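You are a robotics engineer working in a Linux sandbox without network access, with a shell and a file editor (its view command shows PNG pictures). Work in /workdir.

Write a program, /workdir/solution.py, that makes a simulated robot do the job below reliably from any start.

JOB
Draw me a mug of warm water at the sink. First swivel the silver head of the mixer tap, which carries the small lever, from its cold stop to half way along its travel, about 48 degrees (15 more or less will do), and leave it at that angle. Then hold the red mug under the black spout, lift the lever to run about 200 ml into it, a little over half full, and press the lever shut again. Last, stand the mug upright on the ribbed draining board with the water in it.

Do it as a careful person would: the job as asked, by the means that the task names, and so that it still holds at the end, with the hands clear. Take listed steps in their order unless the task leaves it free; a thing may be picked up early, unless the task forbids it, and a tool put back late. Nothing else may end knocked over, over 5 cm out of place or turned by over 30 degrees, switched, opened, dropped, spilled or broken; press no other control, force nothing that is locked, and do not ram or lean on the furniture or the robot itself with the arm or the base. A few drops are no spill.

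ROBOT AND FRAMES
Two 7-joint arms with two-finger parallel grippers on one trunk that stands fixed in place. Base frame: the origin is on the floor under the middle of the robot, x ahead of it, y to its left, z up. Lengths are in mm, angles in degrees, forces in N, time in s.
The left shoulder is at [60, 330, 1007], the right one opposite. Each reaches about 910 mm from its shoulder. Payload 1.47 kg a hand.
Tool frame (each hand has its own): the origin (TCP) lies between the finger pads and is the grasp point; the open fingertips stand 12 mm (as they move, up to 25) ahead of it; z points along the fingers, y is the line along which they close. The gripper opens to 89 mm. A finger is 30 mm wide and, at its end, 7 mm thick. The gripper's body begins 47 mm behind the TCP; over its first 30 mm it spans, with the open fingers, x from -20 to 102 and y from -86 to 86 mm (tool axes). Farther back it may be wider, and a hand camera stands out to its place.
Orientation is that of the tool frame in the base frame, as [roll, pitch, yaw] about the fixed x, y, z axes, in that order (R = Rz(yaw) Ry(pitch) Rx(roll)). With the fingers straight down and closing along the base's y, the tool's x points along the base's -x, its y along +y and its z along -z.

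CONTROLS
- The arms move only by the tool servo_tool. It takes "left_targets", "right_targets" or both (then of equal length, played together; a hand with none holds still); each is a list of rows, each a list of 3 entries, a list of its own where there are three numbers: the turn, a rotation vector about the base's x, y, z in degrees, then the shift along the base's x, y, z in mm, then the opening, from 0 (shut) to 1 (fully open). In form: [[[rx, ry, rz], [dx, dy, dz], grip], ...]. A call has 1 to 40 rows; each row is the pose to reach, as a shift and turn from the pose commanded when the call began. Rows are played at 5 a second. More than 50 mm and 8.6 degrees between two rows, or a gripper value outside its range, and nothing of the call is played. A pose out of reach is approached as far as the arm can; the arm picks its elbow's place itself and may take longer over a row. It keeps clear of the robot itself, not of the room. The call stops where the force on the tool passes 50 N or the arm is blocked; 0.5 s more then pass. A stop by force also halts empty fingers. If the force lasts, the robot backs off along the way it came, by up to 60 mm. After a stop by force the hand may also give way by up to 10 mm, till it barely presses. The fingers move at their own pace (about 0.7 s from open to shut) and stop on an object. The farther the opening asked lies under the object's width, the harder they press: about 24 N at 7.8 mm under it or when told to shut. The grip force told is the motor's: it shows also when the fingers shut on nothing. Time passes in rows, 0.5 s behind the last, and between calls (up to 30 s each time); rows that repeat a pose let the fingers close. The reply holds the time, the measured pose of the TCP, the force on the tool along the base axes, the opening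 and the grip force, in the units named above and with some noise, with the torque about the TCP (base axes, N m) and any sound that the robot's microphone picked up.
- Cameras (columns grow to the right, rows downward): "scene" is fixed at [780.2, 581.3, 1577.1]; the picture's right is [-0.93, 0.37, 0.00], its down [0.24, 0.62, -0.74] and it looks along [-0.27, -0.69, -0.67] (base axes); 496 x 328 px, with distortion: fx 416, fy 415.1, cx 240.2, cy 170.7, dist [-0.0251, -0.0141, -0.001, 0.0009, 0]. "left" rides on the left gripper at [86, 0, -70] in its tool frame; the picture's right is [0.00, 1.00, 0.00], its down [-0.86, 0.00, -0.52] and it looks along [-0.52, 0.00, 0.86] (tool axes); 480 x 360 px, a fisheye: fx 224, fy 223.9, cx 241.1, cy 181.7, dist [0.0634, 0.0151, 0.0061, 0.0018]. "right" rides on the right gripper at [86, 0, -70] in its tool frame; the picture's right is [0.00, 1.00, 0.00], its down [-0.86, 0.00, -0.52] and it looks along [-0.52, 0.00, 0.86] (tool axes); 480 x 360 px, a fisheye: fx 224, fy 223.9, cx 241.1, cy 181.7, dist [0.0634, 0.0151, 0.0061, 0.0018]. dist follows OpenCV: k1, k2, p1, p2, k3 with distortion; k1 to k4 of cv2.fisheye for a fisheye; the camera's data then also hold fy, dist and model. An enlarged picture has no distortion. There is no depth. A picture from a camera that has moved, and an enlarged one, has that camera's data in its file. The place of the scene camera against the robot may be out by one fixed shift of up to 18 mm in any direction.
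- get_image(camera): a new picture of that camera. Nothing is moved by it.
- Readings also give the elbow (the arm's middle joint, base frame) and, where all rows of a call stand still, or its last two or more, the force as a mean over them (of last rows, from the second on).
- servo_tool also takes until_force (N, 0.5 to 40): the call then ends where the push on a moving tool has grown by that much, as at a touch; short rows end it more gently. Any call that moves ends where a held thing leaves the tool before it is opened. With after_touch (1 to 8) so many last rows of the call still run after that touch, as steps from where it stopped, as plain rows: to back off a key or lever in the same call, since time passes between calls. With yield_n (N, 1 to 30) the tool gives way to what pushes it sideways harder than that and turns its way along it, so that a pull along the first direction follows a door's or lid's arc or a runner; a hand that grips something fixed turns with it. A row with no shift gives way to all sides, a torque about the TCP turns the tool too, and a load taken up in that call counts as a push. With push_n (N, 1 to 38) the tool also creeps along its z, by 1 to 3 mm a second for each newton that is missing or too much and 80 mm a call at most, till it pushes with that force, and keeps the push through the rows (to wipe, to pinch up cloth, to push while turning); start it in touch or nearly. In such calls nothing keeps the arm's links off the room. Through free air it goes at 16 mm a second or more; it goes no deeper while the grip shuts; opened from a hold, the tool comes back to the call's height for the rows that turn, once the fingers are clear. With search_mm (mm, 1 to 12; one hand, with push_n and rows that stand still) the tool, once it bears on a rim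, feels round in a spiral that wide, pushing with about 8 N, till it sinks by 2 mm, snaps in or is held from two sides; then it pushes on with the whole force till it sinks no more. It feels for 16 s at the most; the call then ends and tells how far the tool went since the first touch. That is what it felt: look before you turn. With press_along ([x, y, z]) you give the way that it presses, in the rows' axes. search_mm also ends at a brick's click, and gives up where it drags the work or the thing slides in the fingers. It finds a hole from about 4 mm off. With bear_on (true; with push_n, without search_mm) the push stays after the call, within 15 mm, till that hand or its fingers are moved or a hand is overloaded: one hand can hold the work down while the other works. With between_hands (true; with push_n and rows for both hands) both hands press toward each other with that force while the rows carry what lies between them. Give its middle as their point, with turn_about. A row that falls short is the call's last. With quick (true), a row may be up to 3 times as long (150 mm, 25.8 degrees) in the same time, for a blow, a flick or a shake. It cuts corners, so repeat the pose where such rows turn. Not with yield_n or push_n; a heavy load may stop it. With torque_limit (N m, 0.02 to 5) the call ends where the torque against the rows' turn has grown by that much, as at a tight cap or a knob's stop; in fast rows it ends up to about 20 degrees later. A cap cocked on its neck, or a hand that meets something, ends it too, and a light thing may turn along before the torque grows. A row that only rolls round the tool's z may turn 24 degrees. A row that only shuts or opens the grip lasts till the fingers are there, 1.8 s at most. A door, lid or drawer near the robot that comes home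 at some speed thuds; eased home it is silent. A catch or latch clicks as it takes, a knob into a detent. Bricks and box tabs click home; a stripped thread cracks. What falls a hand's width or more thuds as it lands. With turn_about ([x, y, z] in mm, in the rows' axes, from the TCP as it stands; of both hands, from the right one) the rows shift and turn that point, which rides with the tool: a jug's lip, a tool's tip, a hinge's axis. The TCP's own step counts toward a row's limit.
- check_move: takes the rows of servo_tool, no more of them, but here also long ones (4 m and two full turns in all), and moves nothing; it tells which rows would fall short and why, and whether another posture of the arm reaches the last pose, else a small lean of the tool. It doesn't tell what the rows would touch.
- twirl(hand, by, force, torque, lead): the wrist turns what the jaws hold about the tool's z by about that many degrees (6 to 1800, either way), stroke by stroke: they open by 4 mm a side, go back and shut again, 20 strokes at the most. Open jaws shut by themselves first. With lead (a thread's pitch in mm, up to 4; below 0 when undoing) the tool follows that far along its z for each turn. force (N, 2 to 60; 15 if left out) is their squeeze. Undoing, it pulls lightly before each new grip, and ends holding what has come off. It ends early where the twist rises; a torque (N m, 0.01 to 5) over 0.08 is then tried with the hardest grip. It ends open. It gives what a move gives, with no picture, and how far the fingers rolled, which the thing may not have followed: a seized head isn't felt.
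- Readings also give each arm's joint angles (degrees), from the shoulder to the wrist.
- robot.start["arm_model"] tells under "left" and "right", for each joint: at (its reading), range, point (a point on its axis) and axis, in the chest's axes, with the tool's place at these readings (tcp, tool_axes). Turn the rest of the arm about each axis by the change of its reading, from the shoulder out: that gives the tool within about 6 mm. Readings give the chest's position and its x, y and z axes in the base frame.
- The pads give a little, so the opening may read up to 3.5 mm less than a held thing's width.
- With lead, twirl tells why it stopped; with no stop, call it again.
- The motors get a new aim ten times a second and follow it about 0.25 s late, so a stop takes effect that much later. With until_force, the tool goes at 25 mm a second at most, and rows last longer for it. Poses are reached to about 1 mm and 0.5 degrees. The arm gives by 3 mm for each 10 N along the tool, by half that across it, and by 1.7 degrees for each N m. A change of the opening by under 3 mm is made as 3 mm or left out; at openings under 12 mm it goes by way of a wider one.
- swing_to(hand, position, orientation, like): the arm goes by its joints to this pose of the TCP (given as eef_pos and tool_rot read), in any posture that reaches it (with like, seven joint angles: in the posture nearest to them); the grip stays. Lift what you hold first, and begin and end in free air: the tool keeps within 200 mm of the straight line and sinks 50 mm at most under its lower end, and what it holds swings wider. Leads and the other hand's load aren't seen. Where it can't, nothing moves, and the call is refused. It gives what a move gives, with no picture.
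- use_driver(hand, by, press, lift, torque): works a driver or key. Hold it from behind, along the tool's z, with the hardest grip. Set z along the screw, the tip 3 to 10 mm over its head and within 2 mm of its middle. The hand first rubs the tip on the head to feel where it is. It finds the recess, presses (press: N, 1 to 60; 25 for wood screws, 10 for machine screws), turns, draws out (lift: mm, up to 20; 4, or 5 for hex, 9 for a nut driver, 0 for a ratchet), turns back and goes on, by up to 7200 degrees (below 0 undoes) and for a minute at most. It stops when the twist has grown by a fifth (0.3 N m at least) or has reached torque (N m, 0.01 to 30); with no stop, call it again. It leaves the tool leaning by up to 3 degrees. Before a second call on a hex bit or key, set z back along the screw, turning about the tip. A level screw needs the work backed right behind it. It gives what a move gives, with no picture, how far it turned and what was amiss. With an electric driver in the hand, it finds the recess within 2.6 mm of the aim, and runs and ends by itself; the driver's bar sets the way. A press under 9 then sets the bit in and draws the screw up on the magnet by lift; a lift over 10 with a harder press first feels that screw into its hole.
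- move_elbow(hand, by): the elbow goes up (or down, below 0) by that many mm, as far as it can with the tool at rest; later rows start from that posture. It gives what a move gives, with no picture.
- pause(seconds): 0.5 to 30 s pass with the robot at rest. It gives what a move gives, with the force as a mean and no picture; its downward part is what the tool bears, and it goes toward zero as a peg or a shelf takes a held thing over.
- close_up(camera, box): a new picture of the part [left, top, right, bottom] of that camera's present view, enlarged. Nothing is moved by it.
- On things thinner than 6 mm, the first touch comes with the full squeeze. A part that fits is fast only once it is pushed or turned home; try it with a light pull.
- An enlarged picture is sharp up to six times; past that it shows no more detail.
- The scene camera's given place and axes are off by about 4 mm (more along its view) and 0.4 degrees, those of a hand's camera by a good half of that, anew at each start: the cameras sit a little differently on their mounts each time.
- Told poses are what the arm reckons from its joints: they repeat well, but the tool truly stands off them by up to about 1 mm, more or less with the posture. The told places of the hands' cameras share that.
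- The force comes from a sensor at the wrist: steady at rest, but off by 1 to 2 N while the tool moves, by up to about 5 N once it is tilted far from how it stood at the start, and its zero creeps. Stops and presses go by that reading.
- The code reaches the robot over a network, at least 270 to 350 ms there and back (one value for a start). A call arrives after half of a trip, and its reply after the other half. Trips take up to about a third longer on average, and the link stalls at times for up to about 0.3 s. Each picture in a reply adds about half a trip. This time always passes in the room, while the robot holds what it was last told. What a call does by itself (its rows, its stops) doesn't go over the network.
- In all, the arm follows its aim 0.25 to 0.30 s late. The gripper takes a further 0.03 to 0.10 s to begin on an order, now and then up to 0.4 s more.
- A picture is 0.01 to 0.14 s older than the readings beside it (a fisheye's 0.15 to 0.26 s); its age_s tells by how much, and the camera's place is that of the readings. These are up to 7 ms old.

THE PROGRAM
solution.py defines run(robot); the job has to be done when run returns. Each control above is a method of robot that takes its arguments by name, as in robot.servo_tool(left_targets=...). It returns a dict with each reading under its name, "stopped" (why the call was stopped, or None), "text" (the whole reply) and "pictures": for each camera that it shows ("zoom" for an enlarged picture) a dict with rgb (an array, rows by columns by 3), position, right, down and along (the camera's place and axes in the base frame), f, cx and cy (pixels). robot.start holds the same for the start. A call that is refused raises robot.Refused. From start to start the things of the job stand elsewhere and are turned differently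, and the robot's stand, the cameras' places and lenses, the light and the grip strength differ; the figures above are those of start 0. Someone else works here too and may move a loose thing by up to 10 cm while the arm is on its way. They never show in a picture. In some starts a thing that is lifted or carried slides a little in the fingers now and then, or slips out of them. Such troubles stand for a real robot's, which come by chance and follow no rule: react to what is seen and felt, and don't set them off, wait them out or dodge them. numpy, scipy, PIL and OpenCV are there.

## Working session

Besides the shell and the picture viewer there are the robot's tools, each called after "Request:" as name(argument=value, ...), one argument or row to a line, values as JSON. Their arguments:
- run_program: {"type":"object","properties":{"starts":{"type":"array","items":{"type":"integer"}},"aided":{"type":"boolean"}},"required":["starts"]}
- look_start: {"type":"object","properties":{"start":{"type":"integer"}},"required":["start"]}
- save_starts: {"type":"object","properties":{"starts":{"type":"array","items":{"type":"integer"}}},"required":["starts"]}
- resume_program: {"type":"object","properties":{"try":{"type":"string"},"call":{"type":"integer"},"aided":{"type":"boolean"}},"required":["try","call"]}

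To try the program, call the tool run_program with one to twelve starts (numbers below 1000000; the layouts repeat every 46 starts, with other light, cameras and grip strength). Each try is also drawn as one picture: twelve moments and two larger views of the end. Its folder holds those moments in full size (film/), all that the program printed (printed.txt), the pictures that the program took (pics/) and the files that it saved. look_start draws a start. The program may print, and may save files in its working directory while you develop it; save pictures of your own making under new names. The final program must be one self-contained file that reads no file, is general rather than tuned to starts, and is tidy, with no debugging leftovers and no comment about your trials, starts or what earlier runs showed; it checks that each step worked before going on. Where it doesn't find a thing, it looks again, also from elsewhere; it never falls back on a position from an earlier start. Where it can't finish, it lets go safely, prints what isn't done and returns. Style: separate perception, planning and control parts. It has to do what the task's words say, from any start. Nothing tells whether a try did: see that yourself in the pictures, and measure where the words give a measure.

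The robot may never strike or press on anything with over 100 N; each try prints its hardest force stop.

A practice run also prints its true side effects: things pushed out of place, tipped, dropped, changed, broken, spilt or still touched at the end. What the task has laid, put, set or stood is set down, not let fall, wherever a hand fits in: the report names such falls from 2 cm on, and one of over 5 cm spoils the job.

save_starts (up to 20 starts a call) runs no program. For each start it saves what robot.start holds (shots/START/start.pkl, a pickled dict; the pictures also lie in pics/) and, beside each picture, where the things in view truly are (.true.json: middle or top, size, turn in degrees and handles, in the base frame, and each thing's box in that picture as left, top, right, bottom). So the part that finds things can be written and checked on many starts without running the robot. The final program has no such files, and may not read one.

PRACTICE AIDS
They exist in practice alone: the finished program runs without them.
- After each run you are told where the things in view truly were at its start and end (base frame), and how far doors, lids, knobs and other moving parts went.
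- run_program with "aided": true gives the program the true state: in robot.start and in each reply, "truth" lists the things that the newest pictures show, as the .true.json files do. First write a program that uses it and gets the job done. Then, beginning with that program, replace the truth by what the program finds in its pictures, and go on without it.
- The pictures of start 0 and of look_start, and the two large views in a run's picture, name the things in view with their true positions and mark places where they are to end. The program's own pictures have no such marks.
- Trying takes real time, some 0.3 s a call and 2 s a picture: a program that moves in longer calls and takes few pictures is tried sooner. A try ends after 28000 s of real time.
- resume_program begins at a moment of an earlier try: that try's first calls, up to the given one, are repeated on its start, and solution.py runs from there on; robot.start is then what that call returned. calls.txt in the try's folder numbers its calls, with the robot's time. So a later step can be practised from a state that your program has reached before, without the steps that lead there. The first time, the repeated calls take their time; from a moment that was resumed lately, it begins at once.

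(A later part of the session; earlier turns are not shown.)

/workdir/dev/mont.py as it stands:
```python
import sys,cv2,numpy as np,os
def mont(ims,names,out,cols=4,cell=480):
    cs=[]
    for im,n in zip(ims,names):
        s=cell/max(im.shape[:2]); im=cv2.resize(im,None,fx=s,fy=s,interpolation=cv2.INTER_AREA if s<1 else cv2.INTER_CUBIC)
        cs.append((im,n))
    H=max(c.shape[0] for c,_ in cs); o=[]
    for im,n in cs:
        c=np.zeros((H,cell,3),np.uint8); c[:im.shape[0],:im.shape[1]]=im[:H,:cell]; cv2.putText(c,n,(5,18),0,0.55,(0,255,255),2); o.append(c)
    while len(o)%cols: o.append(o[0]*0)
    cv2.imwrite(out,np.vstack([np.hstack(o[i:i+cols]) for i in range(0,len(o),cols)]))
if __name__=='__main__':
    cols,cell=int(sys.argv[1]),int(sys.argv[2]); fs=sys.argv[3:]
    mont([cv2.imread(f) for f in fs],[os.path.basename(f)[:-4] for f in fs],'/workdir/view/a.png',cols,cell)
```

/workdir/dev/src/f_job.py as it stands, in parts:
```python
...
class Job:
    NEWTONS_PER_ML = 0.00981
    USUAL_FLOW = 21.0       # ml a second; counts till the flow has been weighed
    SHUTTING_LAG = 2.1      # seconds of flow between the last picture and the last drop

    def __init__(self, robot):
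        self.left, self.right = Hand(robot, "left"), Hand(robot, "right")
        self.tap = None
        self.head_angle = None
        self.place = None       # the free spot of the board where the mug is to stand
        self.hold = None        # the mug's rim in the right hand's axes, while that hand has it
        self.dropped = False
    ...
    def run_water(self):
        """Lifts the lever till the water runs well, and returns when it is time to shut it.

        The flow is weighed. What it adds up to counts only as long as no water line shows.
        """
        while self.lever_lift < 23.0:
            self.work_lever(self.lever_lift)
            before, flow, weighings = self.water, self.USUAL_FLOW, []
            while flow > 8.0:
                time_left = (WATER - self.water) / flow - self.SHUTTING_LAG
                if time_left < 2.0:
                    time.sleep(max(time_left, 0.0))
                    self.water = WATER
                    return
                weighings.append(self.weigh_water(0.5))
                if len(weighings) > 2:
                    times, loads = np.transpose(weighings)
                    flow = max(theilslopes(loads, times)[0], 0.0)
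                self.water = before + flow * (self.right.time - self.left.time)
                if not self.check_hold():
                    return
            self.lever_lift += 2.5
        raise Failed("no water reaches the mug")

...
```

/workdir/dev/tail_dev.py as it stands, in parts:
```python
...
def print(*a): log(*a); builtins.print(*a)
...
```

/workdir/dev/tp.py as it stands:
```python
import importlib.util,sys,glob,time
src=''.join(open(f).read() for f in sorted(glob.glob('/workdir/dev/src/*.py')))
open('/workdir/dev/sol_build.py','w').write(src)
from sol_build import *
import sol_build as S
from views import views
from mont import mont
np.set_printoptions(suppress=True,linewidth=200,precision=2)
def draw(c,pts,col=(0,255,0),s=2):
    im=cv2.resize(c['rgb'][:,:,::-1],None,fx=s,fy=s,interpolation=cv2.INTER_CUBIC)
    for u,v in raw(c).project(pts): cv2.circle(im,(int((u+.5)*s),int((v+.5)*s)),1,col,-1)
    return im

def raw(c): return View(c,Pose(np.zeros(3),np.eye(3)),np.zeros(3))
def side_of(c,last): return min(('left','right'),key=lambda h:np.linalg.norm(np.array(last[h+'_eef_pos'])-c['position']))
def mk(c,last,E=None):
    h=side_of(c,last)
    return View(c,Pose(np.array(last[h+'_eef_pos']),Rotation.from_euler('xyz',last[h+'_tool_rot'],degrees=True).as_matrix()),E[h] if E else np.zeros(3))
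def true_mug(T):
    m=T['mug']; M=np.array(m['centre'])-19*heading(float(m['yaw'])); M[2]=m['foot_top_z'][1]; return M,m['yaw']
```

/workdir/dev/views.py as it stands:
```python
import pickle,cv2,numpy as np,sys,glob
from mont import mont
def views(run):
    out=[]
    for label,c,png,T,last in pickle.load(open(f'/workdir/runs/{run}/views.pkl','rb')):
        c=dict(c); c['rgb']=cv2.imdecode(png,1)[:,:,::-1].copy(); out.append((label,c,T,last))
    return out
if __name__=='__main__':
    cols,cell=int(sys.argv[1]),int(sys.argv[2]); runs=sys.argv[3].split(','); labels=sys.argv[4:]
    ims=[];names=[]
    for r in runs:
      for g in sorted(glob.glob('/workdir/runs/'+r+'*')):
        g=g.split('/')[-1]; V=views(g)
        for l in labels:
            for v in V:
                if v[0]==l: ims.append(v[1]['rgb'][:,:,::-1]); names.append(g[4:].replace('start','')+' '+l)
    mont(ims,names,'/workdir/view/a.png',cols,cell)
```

Request:
run_program(
  starts=[38,39,40,41,42,43,44,45,0,22],
  aided=true,
)

```text
start 38: the program ran to its end; ended at 162 s after 91 calls; force stops 0; side effects: none; picture: runs/017_start38/film.png
truly, at the start (base frame, mm): tap heat knob middle [797.0, -111.0, 926.0], turned to -0.0 degrees (shut 0.0, open 95.0); mug middle [487.0, 177.0, 907.0], turned -76.0 degrees; draining board top [465.0, 85.0, 860.0], turned -90.0 degrees; tap spout middle [743.0, -164.0, 1106.0], turned to 0.0 degrees (shut -100.0, open 60.0); sponge middle [633.0, 36.0, 880.0]
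truly, at the end (base frame, mm): tap heat knob middle [797.0, -111.0, 926.0], turned to 49.2 degrees (shut 0.0, open 95.0); mug middle [479.0, 158.0, 907.0], turned 50.0 degrees; draining board top [465.0, 85.0, 860.0], turned -90.0 degrees; small burner cap middle [505.0, 399.0, 864.0], turned -90.0 degrees; pot lid middle [760.0, 399.0, 995.0], turned -90.0 degrees; pan support middle [505.0, 399.0, 862.0], turned -90.0 degrees; glass cooker lid middle [904.0, 549.0, 1171.0], turned to 90.0 degrees (shut 0.0, open 91.0); tap spout middle [743.0, -164.0, 1106.0], turned to 0.0 degrees (shut -100.0, open 60.0); large burner cap middle [505.0, 709.0, 864.0], turned -90.0 degrees; pan support middle [505.0, 709.0, 862.0], turned -90.0 degrees; belly pot middle [760.0, 399.0, 927.0], turned -138.0 degrees
truly, parts that move: tap heat knob turns from 0 (shut) to 95 (open) degrees: -0 at the start, -0 to 50.6 on the way, 49.2 at the end; tap spout turns from -100 (shut) to 60 (open) degrees: 0 at the start, 0 to 0 on the way, 0 at the end; glass cooker lid turns from 0 (shut) to 91 (open) degrees: 90 at the start, 90 to 90 on the way, 90 at the end; tap lever turns from 0 (shut) to 30 (open) degrees: 0 at the start, 0 to 7.3 on the way, -0 at the end; dish spray trigger turns from 0 (shut) to 20 (open) degrees: -0 at the start, -0 to -0 on the way, -0 at the end; hand soap pump slides from 0 (shut) to 11 (open) mm: -0 at the start, -0 to -0 on the way, -0 at the end; oven knob turns from 0 (shut) to 240 (open) degrees: 0 at the start, 0 to 0 on the way, 0 at the end; back right ring knob turns from 0 (shut) to 160 (open) degrees: 0 at the start, 0 to 0 on the way, 0 at the end
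The head stands 50 degrees from its cold stop.
The mug stands on the draining board with 183 ml in it.

start 39: the program ran to its end; ended at 151 s after 87 calls; force stops 0; side effects: none; picture: runs/017_start39/film.png
truly, at the start (base frame, mm): tap heat knob middle [747.0, -60.0, 926.0], turned to -0.0 degrees (shut 0.0, open 95.0); mug middle [360.0, 207.0, 907.0], turned -1.0 degrees; draining board top [415.0, 135.0, 860.0], turned -90.0 degrees; tap spout middle [693.0, -114.0, 1106.0], turned to 0.0 degrees (shut -100.0, open 60.0); sponge middle [583.0, 86.0, 880.0]; sponge cloth middle [581.0, 76.0, 865.0], its own corners [[525.0, 167.0, 862.0], [519.0, -12.0, 862.0], [527.0, -10.0, 866.0], [533.0, 168.0, 866.0]], 53% lying open; small burner cap middle [455.0, 449.0, 864.0], turned -90.0 degrees; pan support middle [455.0, 449.0, 862.0], turned -90.0 degrees; oven knob middle [287.0, 375.0, 790.0], turned to 0.0 degrees (shut 0.0, open 240.0); tap lever middle [749.0, -103.0, 961.0], turned to 0.0 degrees (shut 0.0, open 30.0)
truly, at the end (base frame, mm): tap heat knob middle [747.0, -60.0, 926.0], turned to 49.1 degrees (shut 0.0, open 95.0); mug middle [430.0, 193.0, 907.0], turned 55.0 degrees; draining board top [415.0, 135.0, 860.0], turned -90.0 degrees; pot lid middle [710.0, 449.0, 995.0], turned -90.0 degrees; small burner cap middle [455.0, 449.0, 864.0], turned -90.0 degrees; glass cooker lid middle [854.0, 599.0, 1171.0], turned to 90.0 degrees (shut 0.0, open 91.0); pan support middle [455.0, 449.0, 862.0], turned -90.0 degrees; belly pot middle [710.0, 449.0, 927.0], turned -138.0 degrees; tap spout middle [693.0, -114.0, 1106.0], turned to 0.0 degrees (shut -100.0, open 60.0)
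truly, parts that move: tap heat knob turns from 0 (shut) to 95 (open) degrees: -0 at the start, -0 to 50.4 on the way, 49.1 at the end; tap spout turns from -100 (shut) to 60 (open) degrees: 0 at the start, 0 to 0 on the way, 0 at the end; oven knob turns from 0 (shut) to 240 (open) degrees: 0 at the start, 0 to 0 on the way, 0 at the end; tap lever turns from 0 (shut) to 30 (open) degrees: 0 at the start, 0 to 7.3 on the way, 0 at the end; glass cooker lid turns from 0 (shut) to 91 (open) degrees: 90 at the start, 90 to 90 on the way, 90 at the end; dish spray trigger turns from 0 (shut) to 20 (open) degrees: -0 at the start, -0 to -0 on the way, -0 at the end; hand soap pump slides from 0 (shut) to 11 (open) mm: -0 at the start, -0 to -0 on the way, -0 at the end; back right ring knob turns from 0 (shut) to 160 (open) degrees: 0 at the start, 0 to 0 on the way, 0 at the end
The head stands 49 degrees from its cold stop.
The mug stands on the draining board with 181 ml in it.

start 40: the program ran to its end; ended at 158 s after 91 calls; force stops 0; side effects: tea towel is still touched; picture: runs/017_start40/film.png
truly, at the start (base frame, mm): tap heat knob middle [847.0, -61.0, 926.0], turned to -0.0 degrees (shut 0.0, open 95.0); mug middle [499.0, 73.0, 907.0], turned 164.0 degrees; draining board top [515.0, 135.0, 860.0], turned -90.0 degrees
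truly, at the end (base frame, mm): tap heat knob middle [847.0, -61.0, 926.0], turned to 49.1 degrees (shut 0.0, open 95.0); mug middle [530.0, 101.0, 907.0], turned 44.0 degrees; draining board top [515.0, 135.0, 860.0], turned -90.0 degrees; small burner cap middle [555.0, 449.0, 864.0], turned -90.0 degrees; pan support middle [555.0, 449.0, 862.0], turned -90.0 degrees; pot lid middle [810.0, 449.0, 995.0], turned -90.0 degrees
truly, parts that move: tap heat knob turns from 0 (shut) to 95 (open) degrees: -0 at the start, -0 to 50.4 on the way, 49.1 at the end; tap spout turns from -100 (shut) to 60 (open) degrees: 0 at the start, 0 to 0 on the way, 0 at the end; tap lever turns from 0 (shut) to 30 (open) degrees: 0 at the start, 0 to 7.5 on the way, -0 at the end; dish spray trigger turns from 0 (shut) to 20 (open) degrees: -0 at the start, -0 to -0 on the way, -0 at the end; hand soap pump slides from 0 (shut) to 11 (open) mm: -0 at the start, -0 to -0 on the way, -0 at the end; oven knob turns from 0 (shut) to 240 (open) degrees: 0 at the start, 0 to 0 on the way, 0 at the end
The head stands 50 degrees from its cold stop.
The mug stands on the draining board with 183 ml in it.

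start 41: the program ran to its end; ended at 162 s after 95 calls; force stops 0; side effects: none; picture: runs/017_start41/film.png
truly, at the start (base frame, mm): tap heat knob middle [797.0, -61.0, 926.0], turned to -0.0 degrees (shut 0.0, open 95.0); mug middle [432.0, 38.0, 907.0], turned -158.0 degrees; draining board top [465.0, 135.0, 860.0], turned -90.0 degrees; sponge middle [633.0, 86.0, 880.0]; tap spout middle [743.0, -114.0, 1106.0], turned to 0.0 degrees (shut -100.0, open 60.0); sponge cloth middle [631.0, 76.0, 865.0], its own corners [[575.0, 167.0, 862.0], [569.0, -12.0, 862.0], [577.0, -11.0, 866.0], [583.0, 168.0, 866.0]], 53% lying open
truly, at the end (base frame, mm): tap heat knob middle [797.0, -61.0, 926.0], turned to 48.1 degrees (shut 0.0, open 95.0); mug middle [480.0, 148.0, 907.0], turned 48.0 degrees; draining board top [465.0, 135.0, 860.0], turned -90.0 degrees; small burner cap middle [505.0, 449.0, 864.0], turned -90.0 degrees; pot lid middle [760.0, 449.0, 995.0], turned -90.0 degrees; pan support middle [505.0, 449.0, 862.0], turned -90.0 degrees; belly pot middle [760.0, 449.0, 927.0], turned -138.0 degrees; glass cooker lid middle [904.0, 599.0, 1171.0], turned to 90.0 degrees (shut 0.0, open 91.0)
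truly, parts that move: tap heat knob turns from 0 (shut) to 95 (open) degrees: -0 at the start, -0 to 49.3 on the way, 48.1 at the end; tap spout turns from -100 (shut) to 60 (open) degrees: 0 at the start, 0 to 0 on the way, 0 at the end; tap lever turns from 0 (shut) to 30 (open) degrees: 0 at the start, 0 to 7.7 on the way, 0 at the end; dish spray trigger turns from 0 (shut) to 20 (open) degrees: -0 at the start, -0 to -0 on the way, -0 at the end; hand soap pump slides from 0 (shut) to 11 (open) mm: -0 at the start, -0 to -0 on the way, -0 at the end; oven knob turns from 0 (shut) to 240 (open) degrees: 0 at the start, 0 to 0 on the way, 0 at the end; glass cooker lid turns from 0 (shut) to 91 (open) degrees: 90 at the start, 90 to 90 on the way, 90 at the end
The head stands 49 degrees from its cold stop.
Trying again: the mug has moved.
The mug stands on the draining board with 177 ml in it.

start 42: the program ran to its end; ended at 195 s after 116 calls; force stops 0; side effects: none; picture: runs/017_start42/film.png
truly, at the start (base frame, mm): tap heat knob middle [747.0, -111.0, 926.0], turned to -0.0 degrees (shut 0.0, open 95.0); mug middle [385.0, 69.0, 907.0], turned 43.0 degrees; draining board top [415.0, 85.0, 860.0], turned -90.0 degrees; tap spout middle [693.0, -164.0, 1106.0], turned to 0.0 degrees (shut -100.0, open 60.0); sponge middle [583.0, 36.0, 880.0]; sponge cloth middle [581.0, 26.0, 865.0], its own corners [[525.0, 117.0, 862.0], [519.0, -62.0, 862.0], [527.0, -61.0, 866.0], [533.0, 118.0, 866.0]], 53% lying open; tap lever middle [749.0, -154.0, 961.0], turned to 0.0 degrees (shut 0.0, open 30.0)
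truly, at the end (base frame, mm): tap heat knob middle [747.0, -111.0, 926.0], turned to 49.5 degrees (shut 0.0, open 95.0); mug middle [427.0, 160.0, 907.0], turned 53.0 degrees; draining board top [415.0, 85.0, 860.0], turned -90.0 degrees; pot lid middle [710.0, 399.0, 995.0], turned -90.0 degrees; glass cooker lid middle [854.0, 549.0, 1171.0], turned to 90.0 degrees (shut 0.0, open 91.0); tap spout middle [693.0, -164.0, 1106.0], turned to 0.0 degrees (shut -100.0, open 60.0); small burner cap middle [455.0, 399.0, 864.0], turned -90.0 degrees; pan support middle [455.0, 399.0, 862.0], turned -90.0 degrees; belly pot middle [710.0, 399.0, 927.0], turned -138.0 degrees; large burner cap middle [455.0, 709.0, 864.0], turned -90.0 degrees; pan support middle [455.0, 709.0, 862.0], turned -90.0 degrees
truly, parts that move: tap heat knob turns from 0 (shut) to 95 (open) degrees: -0 at the start, -0 to 50.8 on the way, 49.5 at the end; tap spout turns from -100 (shut) to 60 (open) degrees: 0 at the start, 0 to 0 on the way, 0 at the end; tap lever turns from 0 (shut) to 30 (open) degrees: 0 at the start, 0 to 7.6 on the way, 0 at the end; glass cooker lid turns from 0 (shut) to 91 (open) degrees: 90 at the start, 90 to 90 on the way, 90 at the end; dish spray trigger turns from 0 (shut) to 20 (open) degrees: -0 at the start, -0 to -0 on the way, -0 at the end; hand soap pump slides from 0 (shut) to 11 (open) mm: -0 at the start, -0 to -0 on the way, -0 at the end; oven knob turns from 0 (shut) to 240 (open) degrees: 0 at the start, 0 to 0 on the way, 0 at the end
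The head stands 50 degrees from its cold stop.
Trying again: the mug has slid in the fingers.
The mug stands on the draining board with 175 ml in it.

start 43: the program ran to its end; ended at 116 s after 69 calls; force stops 0; side effects: mug tipped; mug was dropped, not set down; mug was let fall 12 cm into its place; picture: runs/017_start43/film.png
truly, at the start (base frame, mm): tap heat knob middle [847.0, -60.0, 926.0], turned to -0.0 degrees (shut 0.0, open 95.0); mug middle [505.0, 130.0, 907.0], turned 173.0 degrees; draining board top [515.0, 135.0, 860.0], turned -90.0 degrees; tap spout middle [793.0, -114.0, 1106.0], turned to 0.0 degrees (shut -100.0, open 60.0); sponge middle [683.0, 86.0, 880.0]
truly, at the end (base frame, mm): tap heat knob middle [847.0, -60.0, 926.0], turned to 48.6 degrees (shut 0.0, open 95.0); mug middle [709.0, -213.0, 754.0], turned -51.0 degrees; draining board top [515.0, 135.0, 860.0], turned -90.0 degrees; sponge middle [683.0, 87.0, 880.0]; small burner cap middle [555.0, 449.0, 864.0], turned -90.0 degrees; sponge cloth middle [681.0, 76.0, 865.0], its own corners [[626.0, 167.0, 862.0], [619.0, -11.0, 862.0], [627.0, -10.0, 866.0], [634.0, 169.0, 866.0]], 53% lying open; pan support middle [555.0, 449.0, 862.0], turned -90.0 degrees; pot lid middle [810.0, 449.0, 995.0], turned -90.0 degrees
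truly, parts that move: tap heat knob turns from 0 (shut) to 95 (open) degrees: -0 at the start, -0 to 48.6 on the way, 48.6 at the end; tap spout turns from -100 (shut) to 60 (open) degrees: 0 at the start, 0 to 0 on the way, 0 at the end; tap lever turns from 0 (shut) to 30 (open) degrees: 0 at the start, 0 to 0 on the way, 0 at the end; dish spray trigger turns from 0 (shut) to 20 (open) degrees: -0 at the start, -0 to -0 on the way, -0 at the end; hand soap pump slides from 0 (shut) to 11 (open) mm: -0 at the start, -0 to -0 on the way, -0 at the end; oven knob turns from 0 (shut) to 240 (open) degrees: 0 at the start, 0 to 0 on the way, 0 at the end
The head stands 49 degrees from its cold stop.
Trying again: the mug has left the fingers.
Stopped: no upright mug, or no free spot for it, was found. Not done: run the water into the mug; stand the full mug on the draining board.

start 44: the program ran to its end; ended at 157 s after 87 calls; force stops 0; side effects: tea towel is still touched; picture: runs/017_start44/film.png
truly, at the start (base frame, mm): tap heat knob middle [847.0, -61.0, 926.0], turned to -0.0 degrees (shut 0.0, open 95.0); mug middle [494.0, 102.0, 907.0], turned -126.0 degrees; draining board top [515.0, 135.0, 860.0], turned -90.0 degrees; oven knob middle [387.0, 375.0, 790.0], turned to 0.0 degrees (shut 0.0, open 240.0); sponge middle [683.0, 86.0, 880.0]; tap spout middle [793.0, -114.0, 1106.0], turned to 0.0 degrees (shut -100.0, open 60.0); sponge cloth middle [681.0, 76.0, 865.0], its own corners [[625.0, 167.0, 862.0], [619.0, -12.0, 862.0], [627.0, -11.0, 866.0], [633.0, 168.0, 866.0]], 53% lying open; small burner cap middle [555.0, 449.0, 864.0], turned -90.0 degrees; pan support middle [555.0, 449.0, 862.0], turned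 -90.0 degrees
truly, at the end (base frame, mm): tap heat knob middle [847.0, -61.0, 926.0], turned to 49.2 degrees (shut 0.0, open 95.0); mug middle [528.0, 99.0, 907.0], turned 43.0 degrees; draining board top [515.0, 135.0, 860.0], turned -90.0 degrees; small burner cap middle [555.0, 449.0, 864.0], turned -90.0 degrees; pan support middle [555.0, 449.0, 862.0], turned -90.0 degrees; pot lid middle [810.0, 449.0, 995.0], turned -90.0 degrees
truly, parts that move: tap heat knob turns from 0 (shut) to 95 (open) degrees: -0 at the start, -0 to 50.5 on the way, 49.2 at the end; oven knob turns from 0 (shut) to 240 (open) degrees: 0 at the start, 0 to 0 on the way, 0 at the end; tap spout turns from -100 (shut) to 60 (open) degrees: 0 at the start, 0 to 0 on the way, 0 at the end; tap lever turns from 0 (shut) to 30 (open) degrees: 0 at the start, 0 to 8 on the way, -0 at the end; dish spray trigger turns from 0 (shut) to 20 (open) degrees: -0 at the start, -0 to -0 on the way, -0 at the end; hand soap pump slides from 0 (shut) to 11 (open) mm: -0 at the start, -0 to -0 on the way, -0 at the end
The head stands 50 degrees from its cold stop.
The mug stands on the draining board with 187 ml in it.

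start 45: the program ran to its end; ended at 161 s after 91 calls; force stops 0; side effects: none; picture: runs/017_start45/film.png
truly, at the start (base frame, mm): tap heat knob middle [697.0, -10.0, 926.0], turned to -0.0 degrees (shut 0.0, open 95.0); mug middle [360.0, 76.0, 907.0], turned -131.0 degrees; draining board top [365.0, 185.0, 860.0], turned -90.0 degrees; tap spout middle [643.0, -64.0, 1106.0], turned to 0.0 degrees (shut -100.0, open 60.0); sponge middle [533.0, 136.0, 880.0]; sponge cloth middle [531.0, 126.0, 865.0], its own corners [[475.0, 217.0, 862.0], [469.0, 38.0, 862.0], [477.0, 40.0, 866.0], [483.0, 218.0, 866.0]], 53% lying open; tap lever middle [699.0, -53.0, 961.0], turned to 0.0 degrees (shut 0.0, open 30.0)
truly, at the end (base frame, mm): tap heat knob middle [697.0, -10.0, 926.0], turned to 49.0 degrees (shut 0.0, open 95.0); mug middle [376.0, 216.0, 907.0], turned 60.0 degrees; draining board top [365.0, 185.0, 860.0], turned -90.0 degrees; pot lid middle [660.0, 499.0, 995.0], turned -90.0 degrees; glass cooker lid middle [804.0, 649.0, 1171.0], turned to 90.0 degrees (shut 0.0, open 91.0); belly pot middle [660.0, 499.0, 927.0], turned -138.0 degrees; small burner cap middle [405.0, 499.0, 864.0], turned -90.0 degrees; pan support middle [405.0, 499.0, 862.0], turned -90.0 degrees; tap spout middle [643.0, -64.0, 1106.0], turned to 0.0 degrees (shut -100.0, open 60.0); pan support middle [660.0, 499.0, 862.0], turned -90.0 degrees
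truly, parts that move: tap heat knob turns from 0 (shut) to 95 (open) degrees: -0 at the start, -0 to 50 on the way, 49 at the end; tap spout turns from -100 (shut) to 60 (open) degrees: 0 at the start, 0 to 0 on the way, 0 at the end; tap lever turns from 0 (shut) to 30 (open) degrees: 0 at the start, 0 to 7.5 on the way, -0 at the end; glass cooker lid turns from 0 (shut) to 91 (open) degrees: 90 at the start, 90 to 90 on the way, 90 at the end; dish spray trigger turns from 0 (shut) to 20 (open) degrees: -0 at the start, -0 to -0 on the way, -0 at the end; hand soap pump slides from 0 (shut) to 11 (open) mm: -0 at the start, -0 to -0 on the way, -0 at the end; oven knob turns from 0 (shut) to 240 (open) degrees: 0 at the start, 0 to 0 on the way, 0 at the end
The head stands 49 degrees from its cold stop.
The mug stands on the draining board with 181 ml in it.

start 0: the program ran to its end; ended at 130 s after 71 calls; force stops 0; side effects: tea towel is still touched; picture: runs/017_start0/film.png
truly, at the start (base frame, mm): tap heat knob middle [847.0, -61.0, 926.0], turned to -0.0 degrees (shut 0.0, open 95.0); mug middle [494.0, 131.0, 907.0], turned 57.0 degrees; draining board top [515.0, 135.0, 860.0], turned -90.0 degrees; tap spout middle [793.0, -114.0, 1106.0], turned to 0.0 degrees (shut -100.0, open 60.0)
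truly, at the end (base frame, mm): tap heat knob middle [847.0, -61.0, 926.0], turned to 48.6 degrees (shut 0.0, open 95.0); mug middle [526.0, 103.0, 907.0], turned 51.0 degrees; draining board top [515.0, 135.0, 860.0], turned -90.0 degrees; small burner cap middle [555.0, 449.0, 864.0], turned -90.0 degrees; pan support middle [555.0, 449.0, 862.0], turned -90.0 degrees; pot lid middle [810.0, 449.0, 995.0], turned -90.0 degrees
truly, parts that move: tap heat knob turns from 0 (shut) to 95 (open) degrees: -0 at the start, -0 to 49.5 on the way, 48.6 at the end; tap spout turns from -100 (shut) to 60 (open) degrees: 0 at the start, 0 to 0 on the way, 0 at the end; tap lever turns from 0 (shut) to 30 (open) degrees: 0 at the start, 0 to 8 on the way, 0 at the end; dish spray trigger turns from 0 (shut) to 20 (open) degrees: -0 at the start, -0 to -0 on the way, -0 at the end; hand soap pump slides from 0 (shut) to 11 (open) mm: -0 at the start, -0 to -0 on the way, -0 at the end; oven knob turns from 0 (shut) to 240 (open) degrees: 0 at the start, 0 to 0 on the way, 0 at the end
The head stands 49 degrees from its cold stop.
The mug stands on the draining board with 183 ml in it.

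start 22: the program ran to its end; ended at 155 s after 87 calls; force stops 0; side effects: none; picture: runs/017_start22/film.png
truly, at the start (base frame, mm): tap heat knob middle [797.0, -111.0, 926.0], turned to -0.0 degrees (shut 0.0, open 95.0); mug middle [469.0, 203.0, 907.0], turned -177.0 degrees; draining board top [465.0, 85.0, 860.0], turned -90.0 degrees; tap spout middle [743.0, -164.0, 1106.0], turned to 0.0 degrees (shut -100.0, open 60.0); sponge middle [633.0, 36.0, 880.0]; sponge cloth middle [631.0, 26.0, 865.0], its own corners [[575.0, 117.0, 862.0], [569.0, -62.0, 862.0], [577.0, -61.0, 866.0], [583.0, 118.0, 866.0]], 53% lying open; small burner cap middle [505.0, 399.0, 864.0], turned -90.0 degrees; oven knob middle [337.0, 325.0, 790.0], turned to 0.0 degrees (shut 0.0, open 240.0); pan support middle [505.0, 399.0, 862.0], turned -90.0 degrees
truly, at the end (base frame, mm): tap heat knob middle [797.0, -111.0, 926.0], turned to 49.2 degrees (shut 0.0, open 95.0); mug middle [481.0, 156.0, 907.0], turned 46.0 degrees; draining board top [465.0, 85.0, 860.0], turned -90.0 degrees; small burner cap middle [505.0, 399.0, 864.0], turned -90.0 degrees; pot lid middle [760.0, 399.0, 995.0], turned -90.0 degrees; pan support middle [505.0, 399.0, 862.0], turned -90.0 degrees; glass cooker lid middle [904.0, 549.0, 1171.0], turned to 90.0 degrees (shut 0.0, open 91.0); tap spout middle [743.0, -164.0, 1106.0], turned to 0.0 degrees (shut -100.0, open 60.0); large burner cap middle [505.0, 709.0, 864.0], turned -90.0 degrees; pan support middle [505.0, 709.0, 862.0], turned -90.0 degrees; belly pot middle [760.0, 399.0, 927.0], turned -138.0 degrees
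truly, parts that move: tap heat knob turns from 0 (shut) to 95 (open) degrees: -0 at the start, -0 to 50.4 on the way, 49.2 at the end; tap spout turns from -100 (shut) to 60 (open) degrees: 0 at the start, 0 to 0 on the way, 0 at the end; oven knob turns from 0 (shut) to 240 (open) degrees: 0 at the start, 0 to 0 on the way, 0 at the end; glass cooker lid turns from 0 (shut) to 91 (open) degrees: 90 at the start, 90 to 90 on the way, 90 at the end; tap lever turns from 0 (shut) to 30 (open) degrees: 0 at the start, 0 to 7.4 on the way, -0 at the end; dish spray trigger turns from 0 (shut) to 20 (open) degrees: -0 at the start, -0 to -0 on the way, -0 at the end; hand soap pump slides from 0 (shut) to 11 (open) mm: -0 at the start, -0 to -0 on the way, -0 at the end; back right ring knob turns from 0 (shut) to 160 (open) degrees: 0 at the start, 0 to 0 on the way, 0 at the end
The head stands 49 degrees from its cold stop.
The mug stands on the draining board with 175 ml in it.
```

```bash
cd /workdir/runs; awk '/#38 /{p=1} p' 017_start43/log.txt | sed -e 's/ q \[.*\]//' | cut -c1-200; for s in 38 42; do echo "== $s"; grep -B2 -A3 'weigh_water' 017_start$s/log.txt | sed -e 's/ q \[.*\]//' | cut -c1-120; done
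```

```text
== 38
  #66 servo l t117.1 [778.0, -109.9, 993.2] F [7.5, -4.3, 0.7] gap 9.6  
  #67 pause r t118.4 [637.9, -214.2, 924.5] F [-0.35, -0.05, -3.67] gap 77.2  
  weigh_water 374
  #68 pic right [50.5, 7.1, 0.0] ('mug', [643.0, -213.0], [860.0, 956.0], 12.0, 0)
  check_hold (True, array([32.5,  0.6, -5.8]), 40)
  #69 pause r t120.4 [637.9, -214.2, 924.4] F [-0.3, -0.04, -4.07] gap 77.2  
  weigh_water 415
  #70 pic right [50.6, 7.2, 0.0] ('mug', [643.0, -213.0], [860.0, 956.0], 12.0, 1)
  check_hold (True, array([32.5,  0.5, -5.9]), 85)
  #71 pause r t122.3 [637.9, -214.2, 924.3] F [-0.34, -0.02, -4.47] gap 77.2  
  weigh_water 456
  #72 pic right [50.6, 7.3, 0.0] ('mug', [643.0, -213.0], [860.0, 956.0], 12.0, 1)
  check_hold (True, array([32.4,  0.5, -5.9]), 127)
  #73 servo l t125.8 [787.7, -112.1, 994.0] F [-14.0, 4.3, 1.2] gap 9.6  
  #74 pause r t127.7 [637.5, -214.1, 924.6] F [-0.31, -0.18, -5.25] gap 77.2  
  weigh_water 535
  #75 pause r t129.5 [637.5, -214.0, 924.6] F [-0.31, -0.21, -5.25] gap 77.2  
  weigh_water 535
  #76 pic right [48.8, -0.0, 0.0] ('mug', [642.0, -213.0], [860.0, 956.0], 12.0, 1)
  check_hold (True, array([32.6,  0.5, -5.9]), 183)
  #77 servo l t132.2 [787.9, -111.9, 993.7] F [0.11, -0.68, 0.02] gap 35.6  
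== 42
  #91 servo l t151.5 [726.3, -108.7, 995.4] F [6.9, -3.7, 0.2] gap 9.9  
  #92 pause r t152.8 [585.1, -213.3, 928.4] F [0.07, -0.35, -3.68] gap 77.2  
  weigh_water 375
  #93 pic right [50.8, 7.4, 0.0] ('mug', [591.0, -212.0], [862.0, 958.0], 12.0, 0)
  check_hold (True, array([31. ,  0.6, -3.5]), 46)
  #94 pause r t154.8 [585.1, -213.3, 928.4] F [0.12, -0.34, -4.11] gap 77.2  
  weigh_water 419
  #95 pic right [50.8, 7.5, 0.0] ('mug', [591.0, -212.0], [862.0, 958.0], 12.0, 0)
  check_hold (True, array([30.9,  0.5, -3.5]), 92)
  #96 pause r t156.7 [585.1, -213.3, 928.3] F [0.11, -0.35, -4.52] gap 77.2  
  weigh_water 461
  #97 pic right [50.8, 7.6, 0.0] ('mug', [591.0, -212.0], [862.0, 957.0], 12.0, 0)
  check_hold (True, array([30.9,  0.5, -3.6]), 135)
  #98 servo l t159.6 [736.5, -110.5, 996.2] F [-11.5, 5.1, 0.8] gap 9.9  
  #99 pause r t161.5 [584.8, -213.1, 928.6] F [0.09, -0.34, -5.15] gap 77.2  
  weigh_water 525
  #100 pause r t163.3 [584.8, -213.1, 928.6] F [0.09, -0.35, -5.14] gap 77.2  
  weigh_water 524
  #101 pic right [49.4, -0.0, 0.0] ('mug', [591.0, -212.0], [862.0, 958.0], 12.0, 0)
  check_hold (True, array([30.9,  0.4, -3.5]), 179)
  #102 servo l t165.7 [736.7, -110.6, 996.1] F [-0.25, 0.06, -0.07] gap 35.6  
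```

View /workdir/runs/017_start43/film.png

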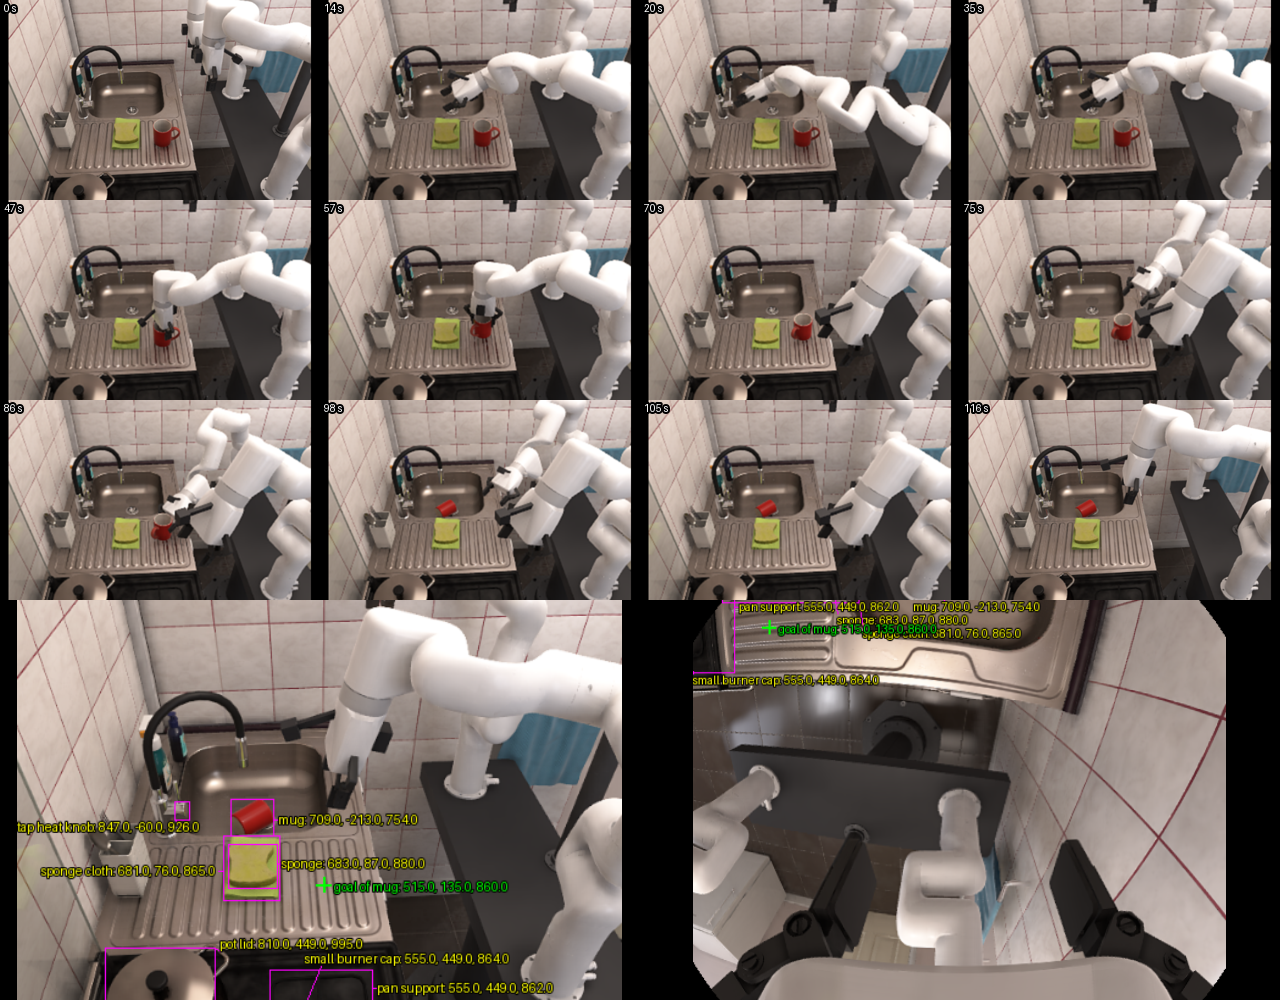

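```bash
cd /workdir/runs; awk '/#4[0-9] /{p=1} p' 017_start43/log.txt | sed -e 's/ q \[.*\]//' | cut -c1-260; cd ../dev; python - <<'EOF'
from views import views
print([v[0] for v in views('017_start43')])
EOF
```

```text
  #40 swing r t71.9 [428.1, 9.4, 1200.5] F [0.7, 0.3, 0.4] gap 88.8  
  #41 swing r t75.0 [471.7, 48.9, 1040.1] F [0.7, 0.7, 0.6] gap 88.8  
  #42 pic right [48.6, 0.0, 0.0] ('mug', [517.0, 90.0], [860.0, 955.0], 46.0, 0)
  spot_mug (array([517.6,  90.5, 955.2]), 46)
  #44 servo r t77.9 [465.2, 42.2, 951.3] F [0.4, 0.5, 0.9] gap 88.8  
  #45 pic right [48.6, 0.0, 0.0] ('mug', [517.0, 90.0], [860.0, 955.0], 46.0, 0)
  spot_mug (array([517.7,  90.5, 955.2]), None)
  #47 servo r t80.7 [473.6, 49.1, 945.9] F [0.5, 0.4, 0.7] gap 88.8  
  #48 servo r t83.9 [512.8, 86.2, 925.2] F [0.6, 0.6, 0.9] gap 88.8  
  #49 pic right [48.6, 0.0, 0.0] ('mug', [517.0, 90.0], [860.0, 955.0], 46.0, 0)
  #50 servo r t86.2 [513.0, 86.2, 924.5] F [0.59, 0.79, 0.44] gap 77.5  
  #51 servo r t87.8 [512.8, 85.8, 968.7] F [0.7, 1.0, -2.5] gap 77.5  
  #52 pic right [48.6, 0.0, 0.0] ('mug', [517.0, 89.0], [904.0, 999.0], 46.0, 0)
  check_hold (True, array([31.2,  0.3, -5. ]), 0)
  #53 servo r t91.6 [650.5, -80.4, 969.7] F [1.1, 0.6, 0.5] gap 0.0 stopped in row 11 (right hand): the held thing left the tool; the commanded pose is now th 
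  #54 servo r t93.3 [650.4, -80.3, 969.6] F [0.72, 0.63, 0.37] gap 88.8  
  #55 servo r t95.5 [590.4, -105.3, 1040.3] F [0.9, 0.9, 0.6] gap 88.8  
  #56 servo r t97.8 [472.0, 50.4, 1040.5] F [0.9, 0.4, 0.5] gap 88.8  
  #57 pic right [48.6, 0.0, 0.0] ('mug', [697.0, -198.0], [693.0, 815.0], -51.0, 90)
  spot_mug None
  #59 swing r t102.1 [427.6, 9.3, 1200.0] F [1.0, 0.3, 0.3] gap 88.8  
  #60 swing r t104.9 [370.8, -289.7, 1299.4] F [0.4, 0.0, 0.2] gap 88.8  
Trying again: the mug has left the fingers.
  #61 swing l t106.8 [468.2, 124.8, 1179.6] F [-0.5, -0.5, 0.1] gap 88.8  
  #62 pic left [48.6, 0.0] ('mug', [697.0, -198.0], [693.0, 815.0], -51.0, 90)
  spot_mug None
  #64 swing l t110.7 [487.2, 1.9, 1256.9] F [-0.1, -0.5, -0.3] gap 88.8  
  #65 pic left [48.6, 0.0] ('mug', [697.0, -198.0], [693.0, 815.0], -51.0, 90)
  spot_mug None
  #67 swing l t114.5 [518.7, 231.1, 1216.5] F [0.2, -0.8, -0.3] gap 88.8  
  #68 pic left [48.6] ('mug', [697.0, -198.0], [693.0, 815.0], -51.0, 90)
  spot_mug None
Stopped: no upright mug, or no free spot for it, was found. Not done: run the water into the mug; stand the full mug on the draining board.
['3l', '5l', '7l', '8lz', '10l', '18l', '19lz', '21l', '22lz', '24l', '25lz', '28l', '31l', '37l', '38lz', '42r', '43rz', '45r', '46rz', '49r', '52r', '57r', '58rz', '62l', '63lz', '65l', '66lz', '68l', '69lz']
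```

```bash
cd /workdir/dev; sed -i 's/SHUTTING_LAG = 2.1 /SHUTTING_LAG = 1.2 /; s/if time_left < 2.0:/if time_left < 2.2:/' src/f_job.py; python - <<'EOF'
from tp import *
ims=[];names=[]
for r,ls in (('017_start38',('72r',)),('017_start43',('52r','57r','62l','65l','66lz'))):
    V={v[0]:v for v in views(r)}
    for l in ls: ims.append(V[l][1]['rgb'][:,:,::-1]); names.append(r+l)
print(V['65l'][2]['mug'])
mont(ims,names,'/workdir/view/a.png',3,640)
EOF
```

```text
{'name': 'mug', 'centre': [709.0, -213.0, 754.0], 'size': [116.0, 78.0, 95.0], 'yaw': -51.0, 'tilt': 90, 'foot_top_z': [693.0, 815.0], 'handles': [[733.0, -256.0, 730.0]]}
```

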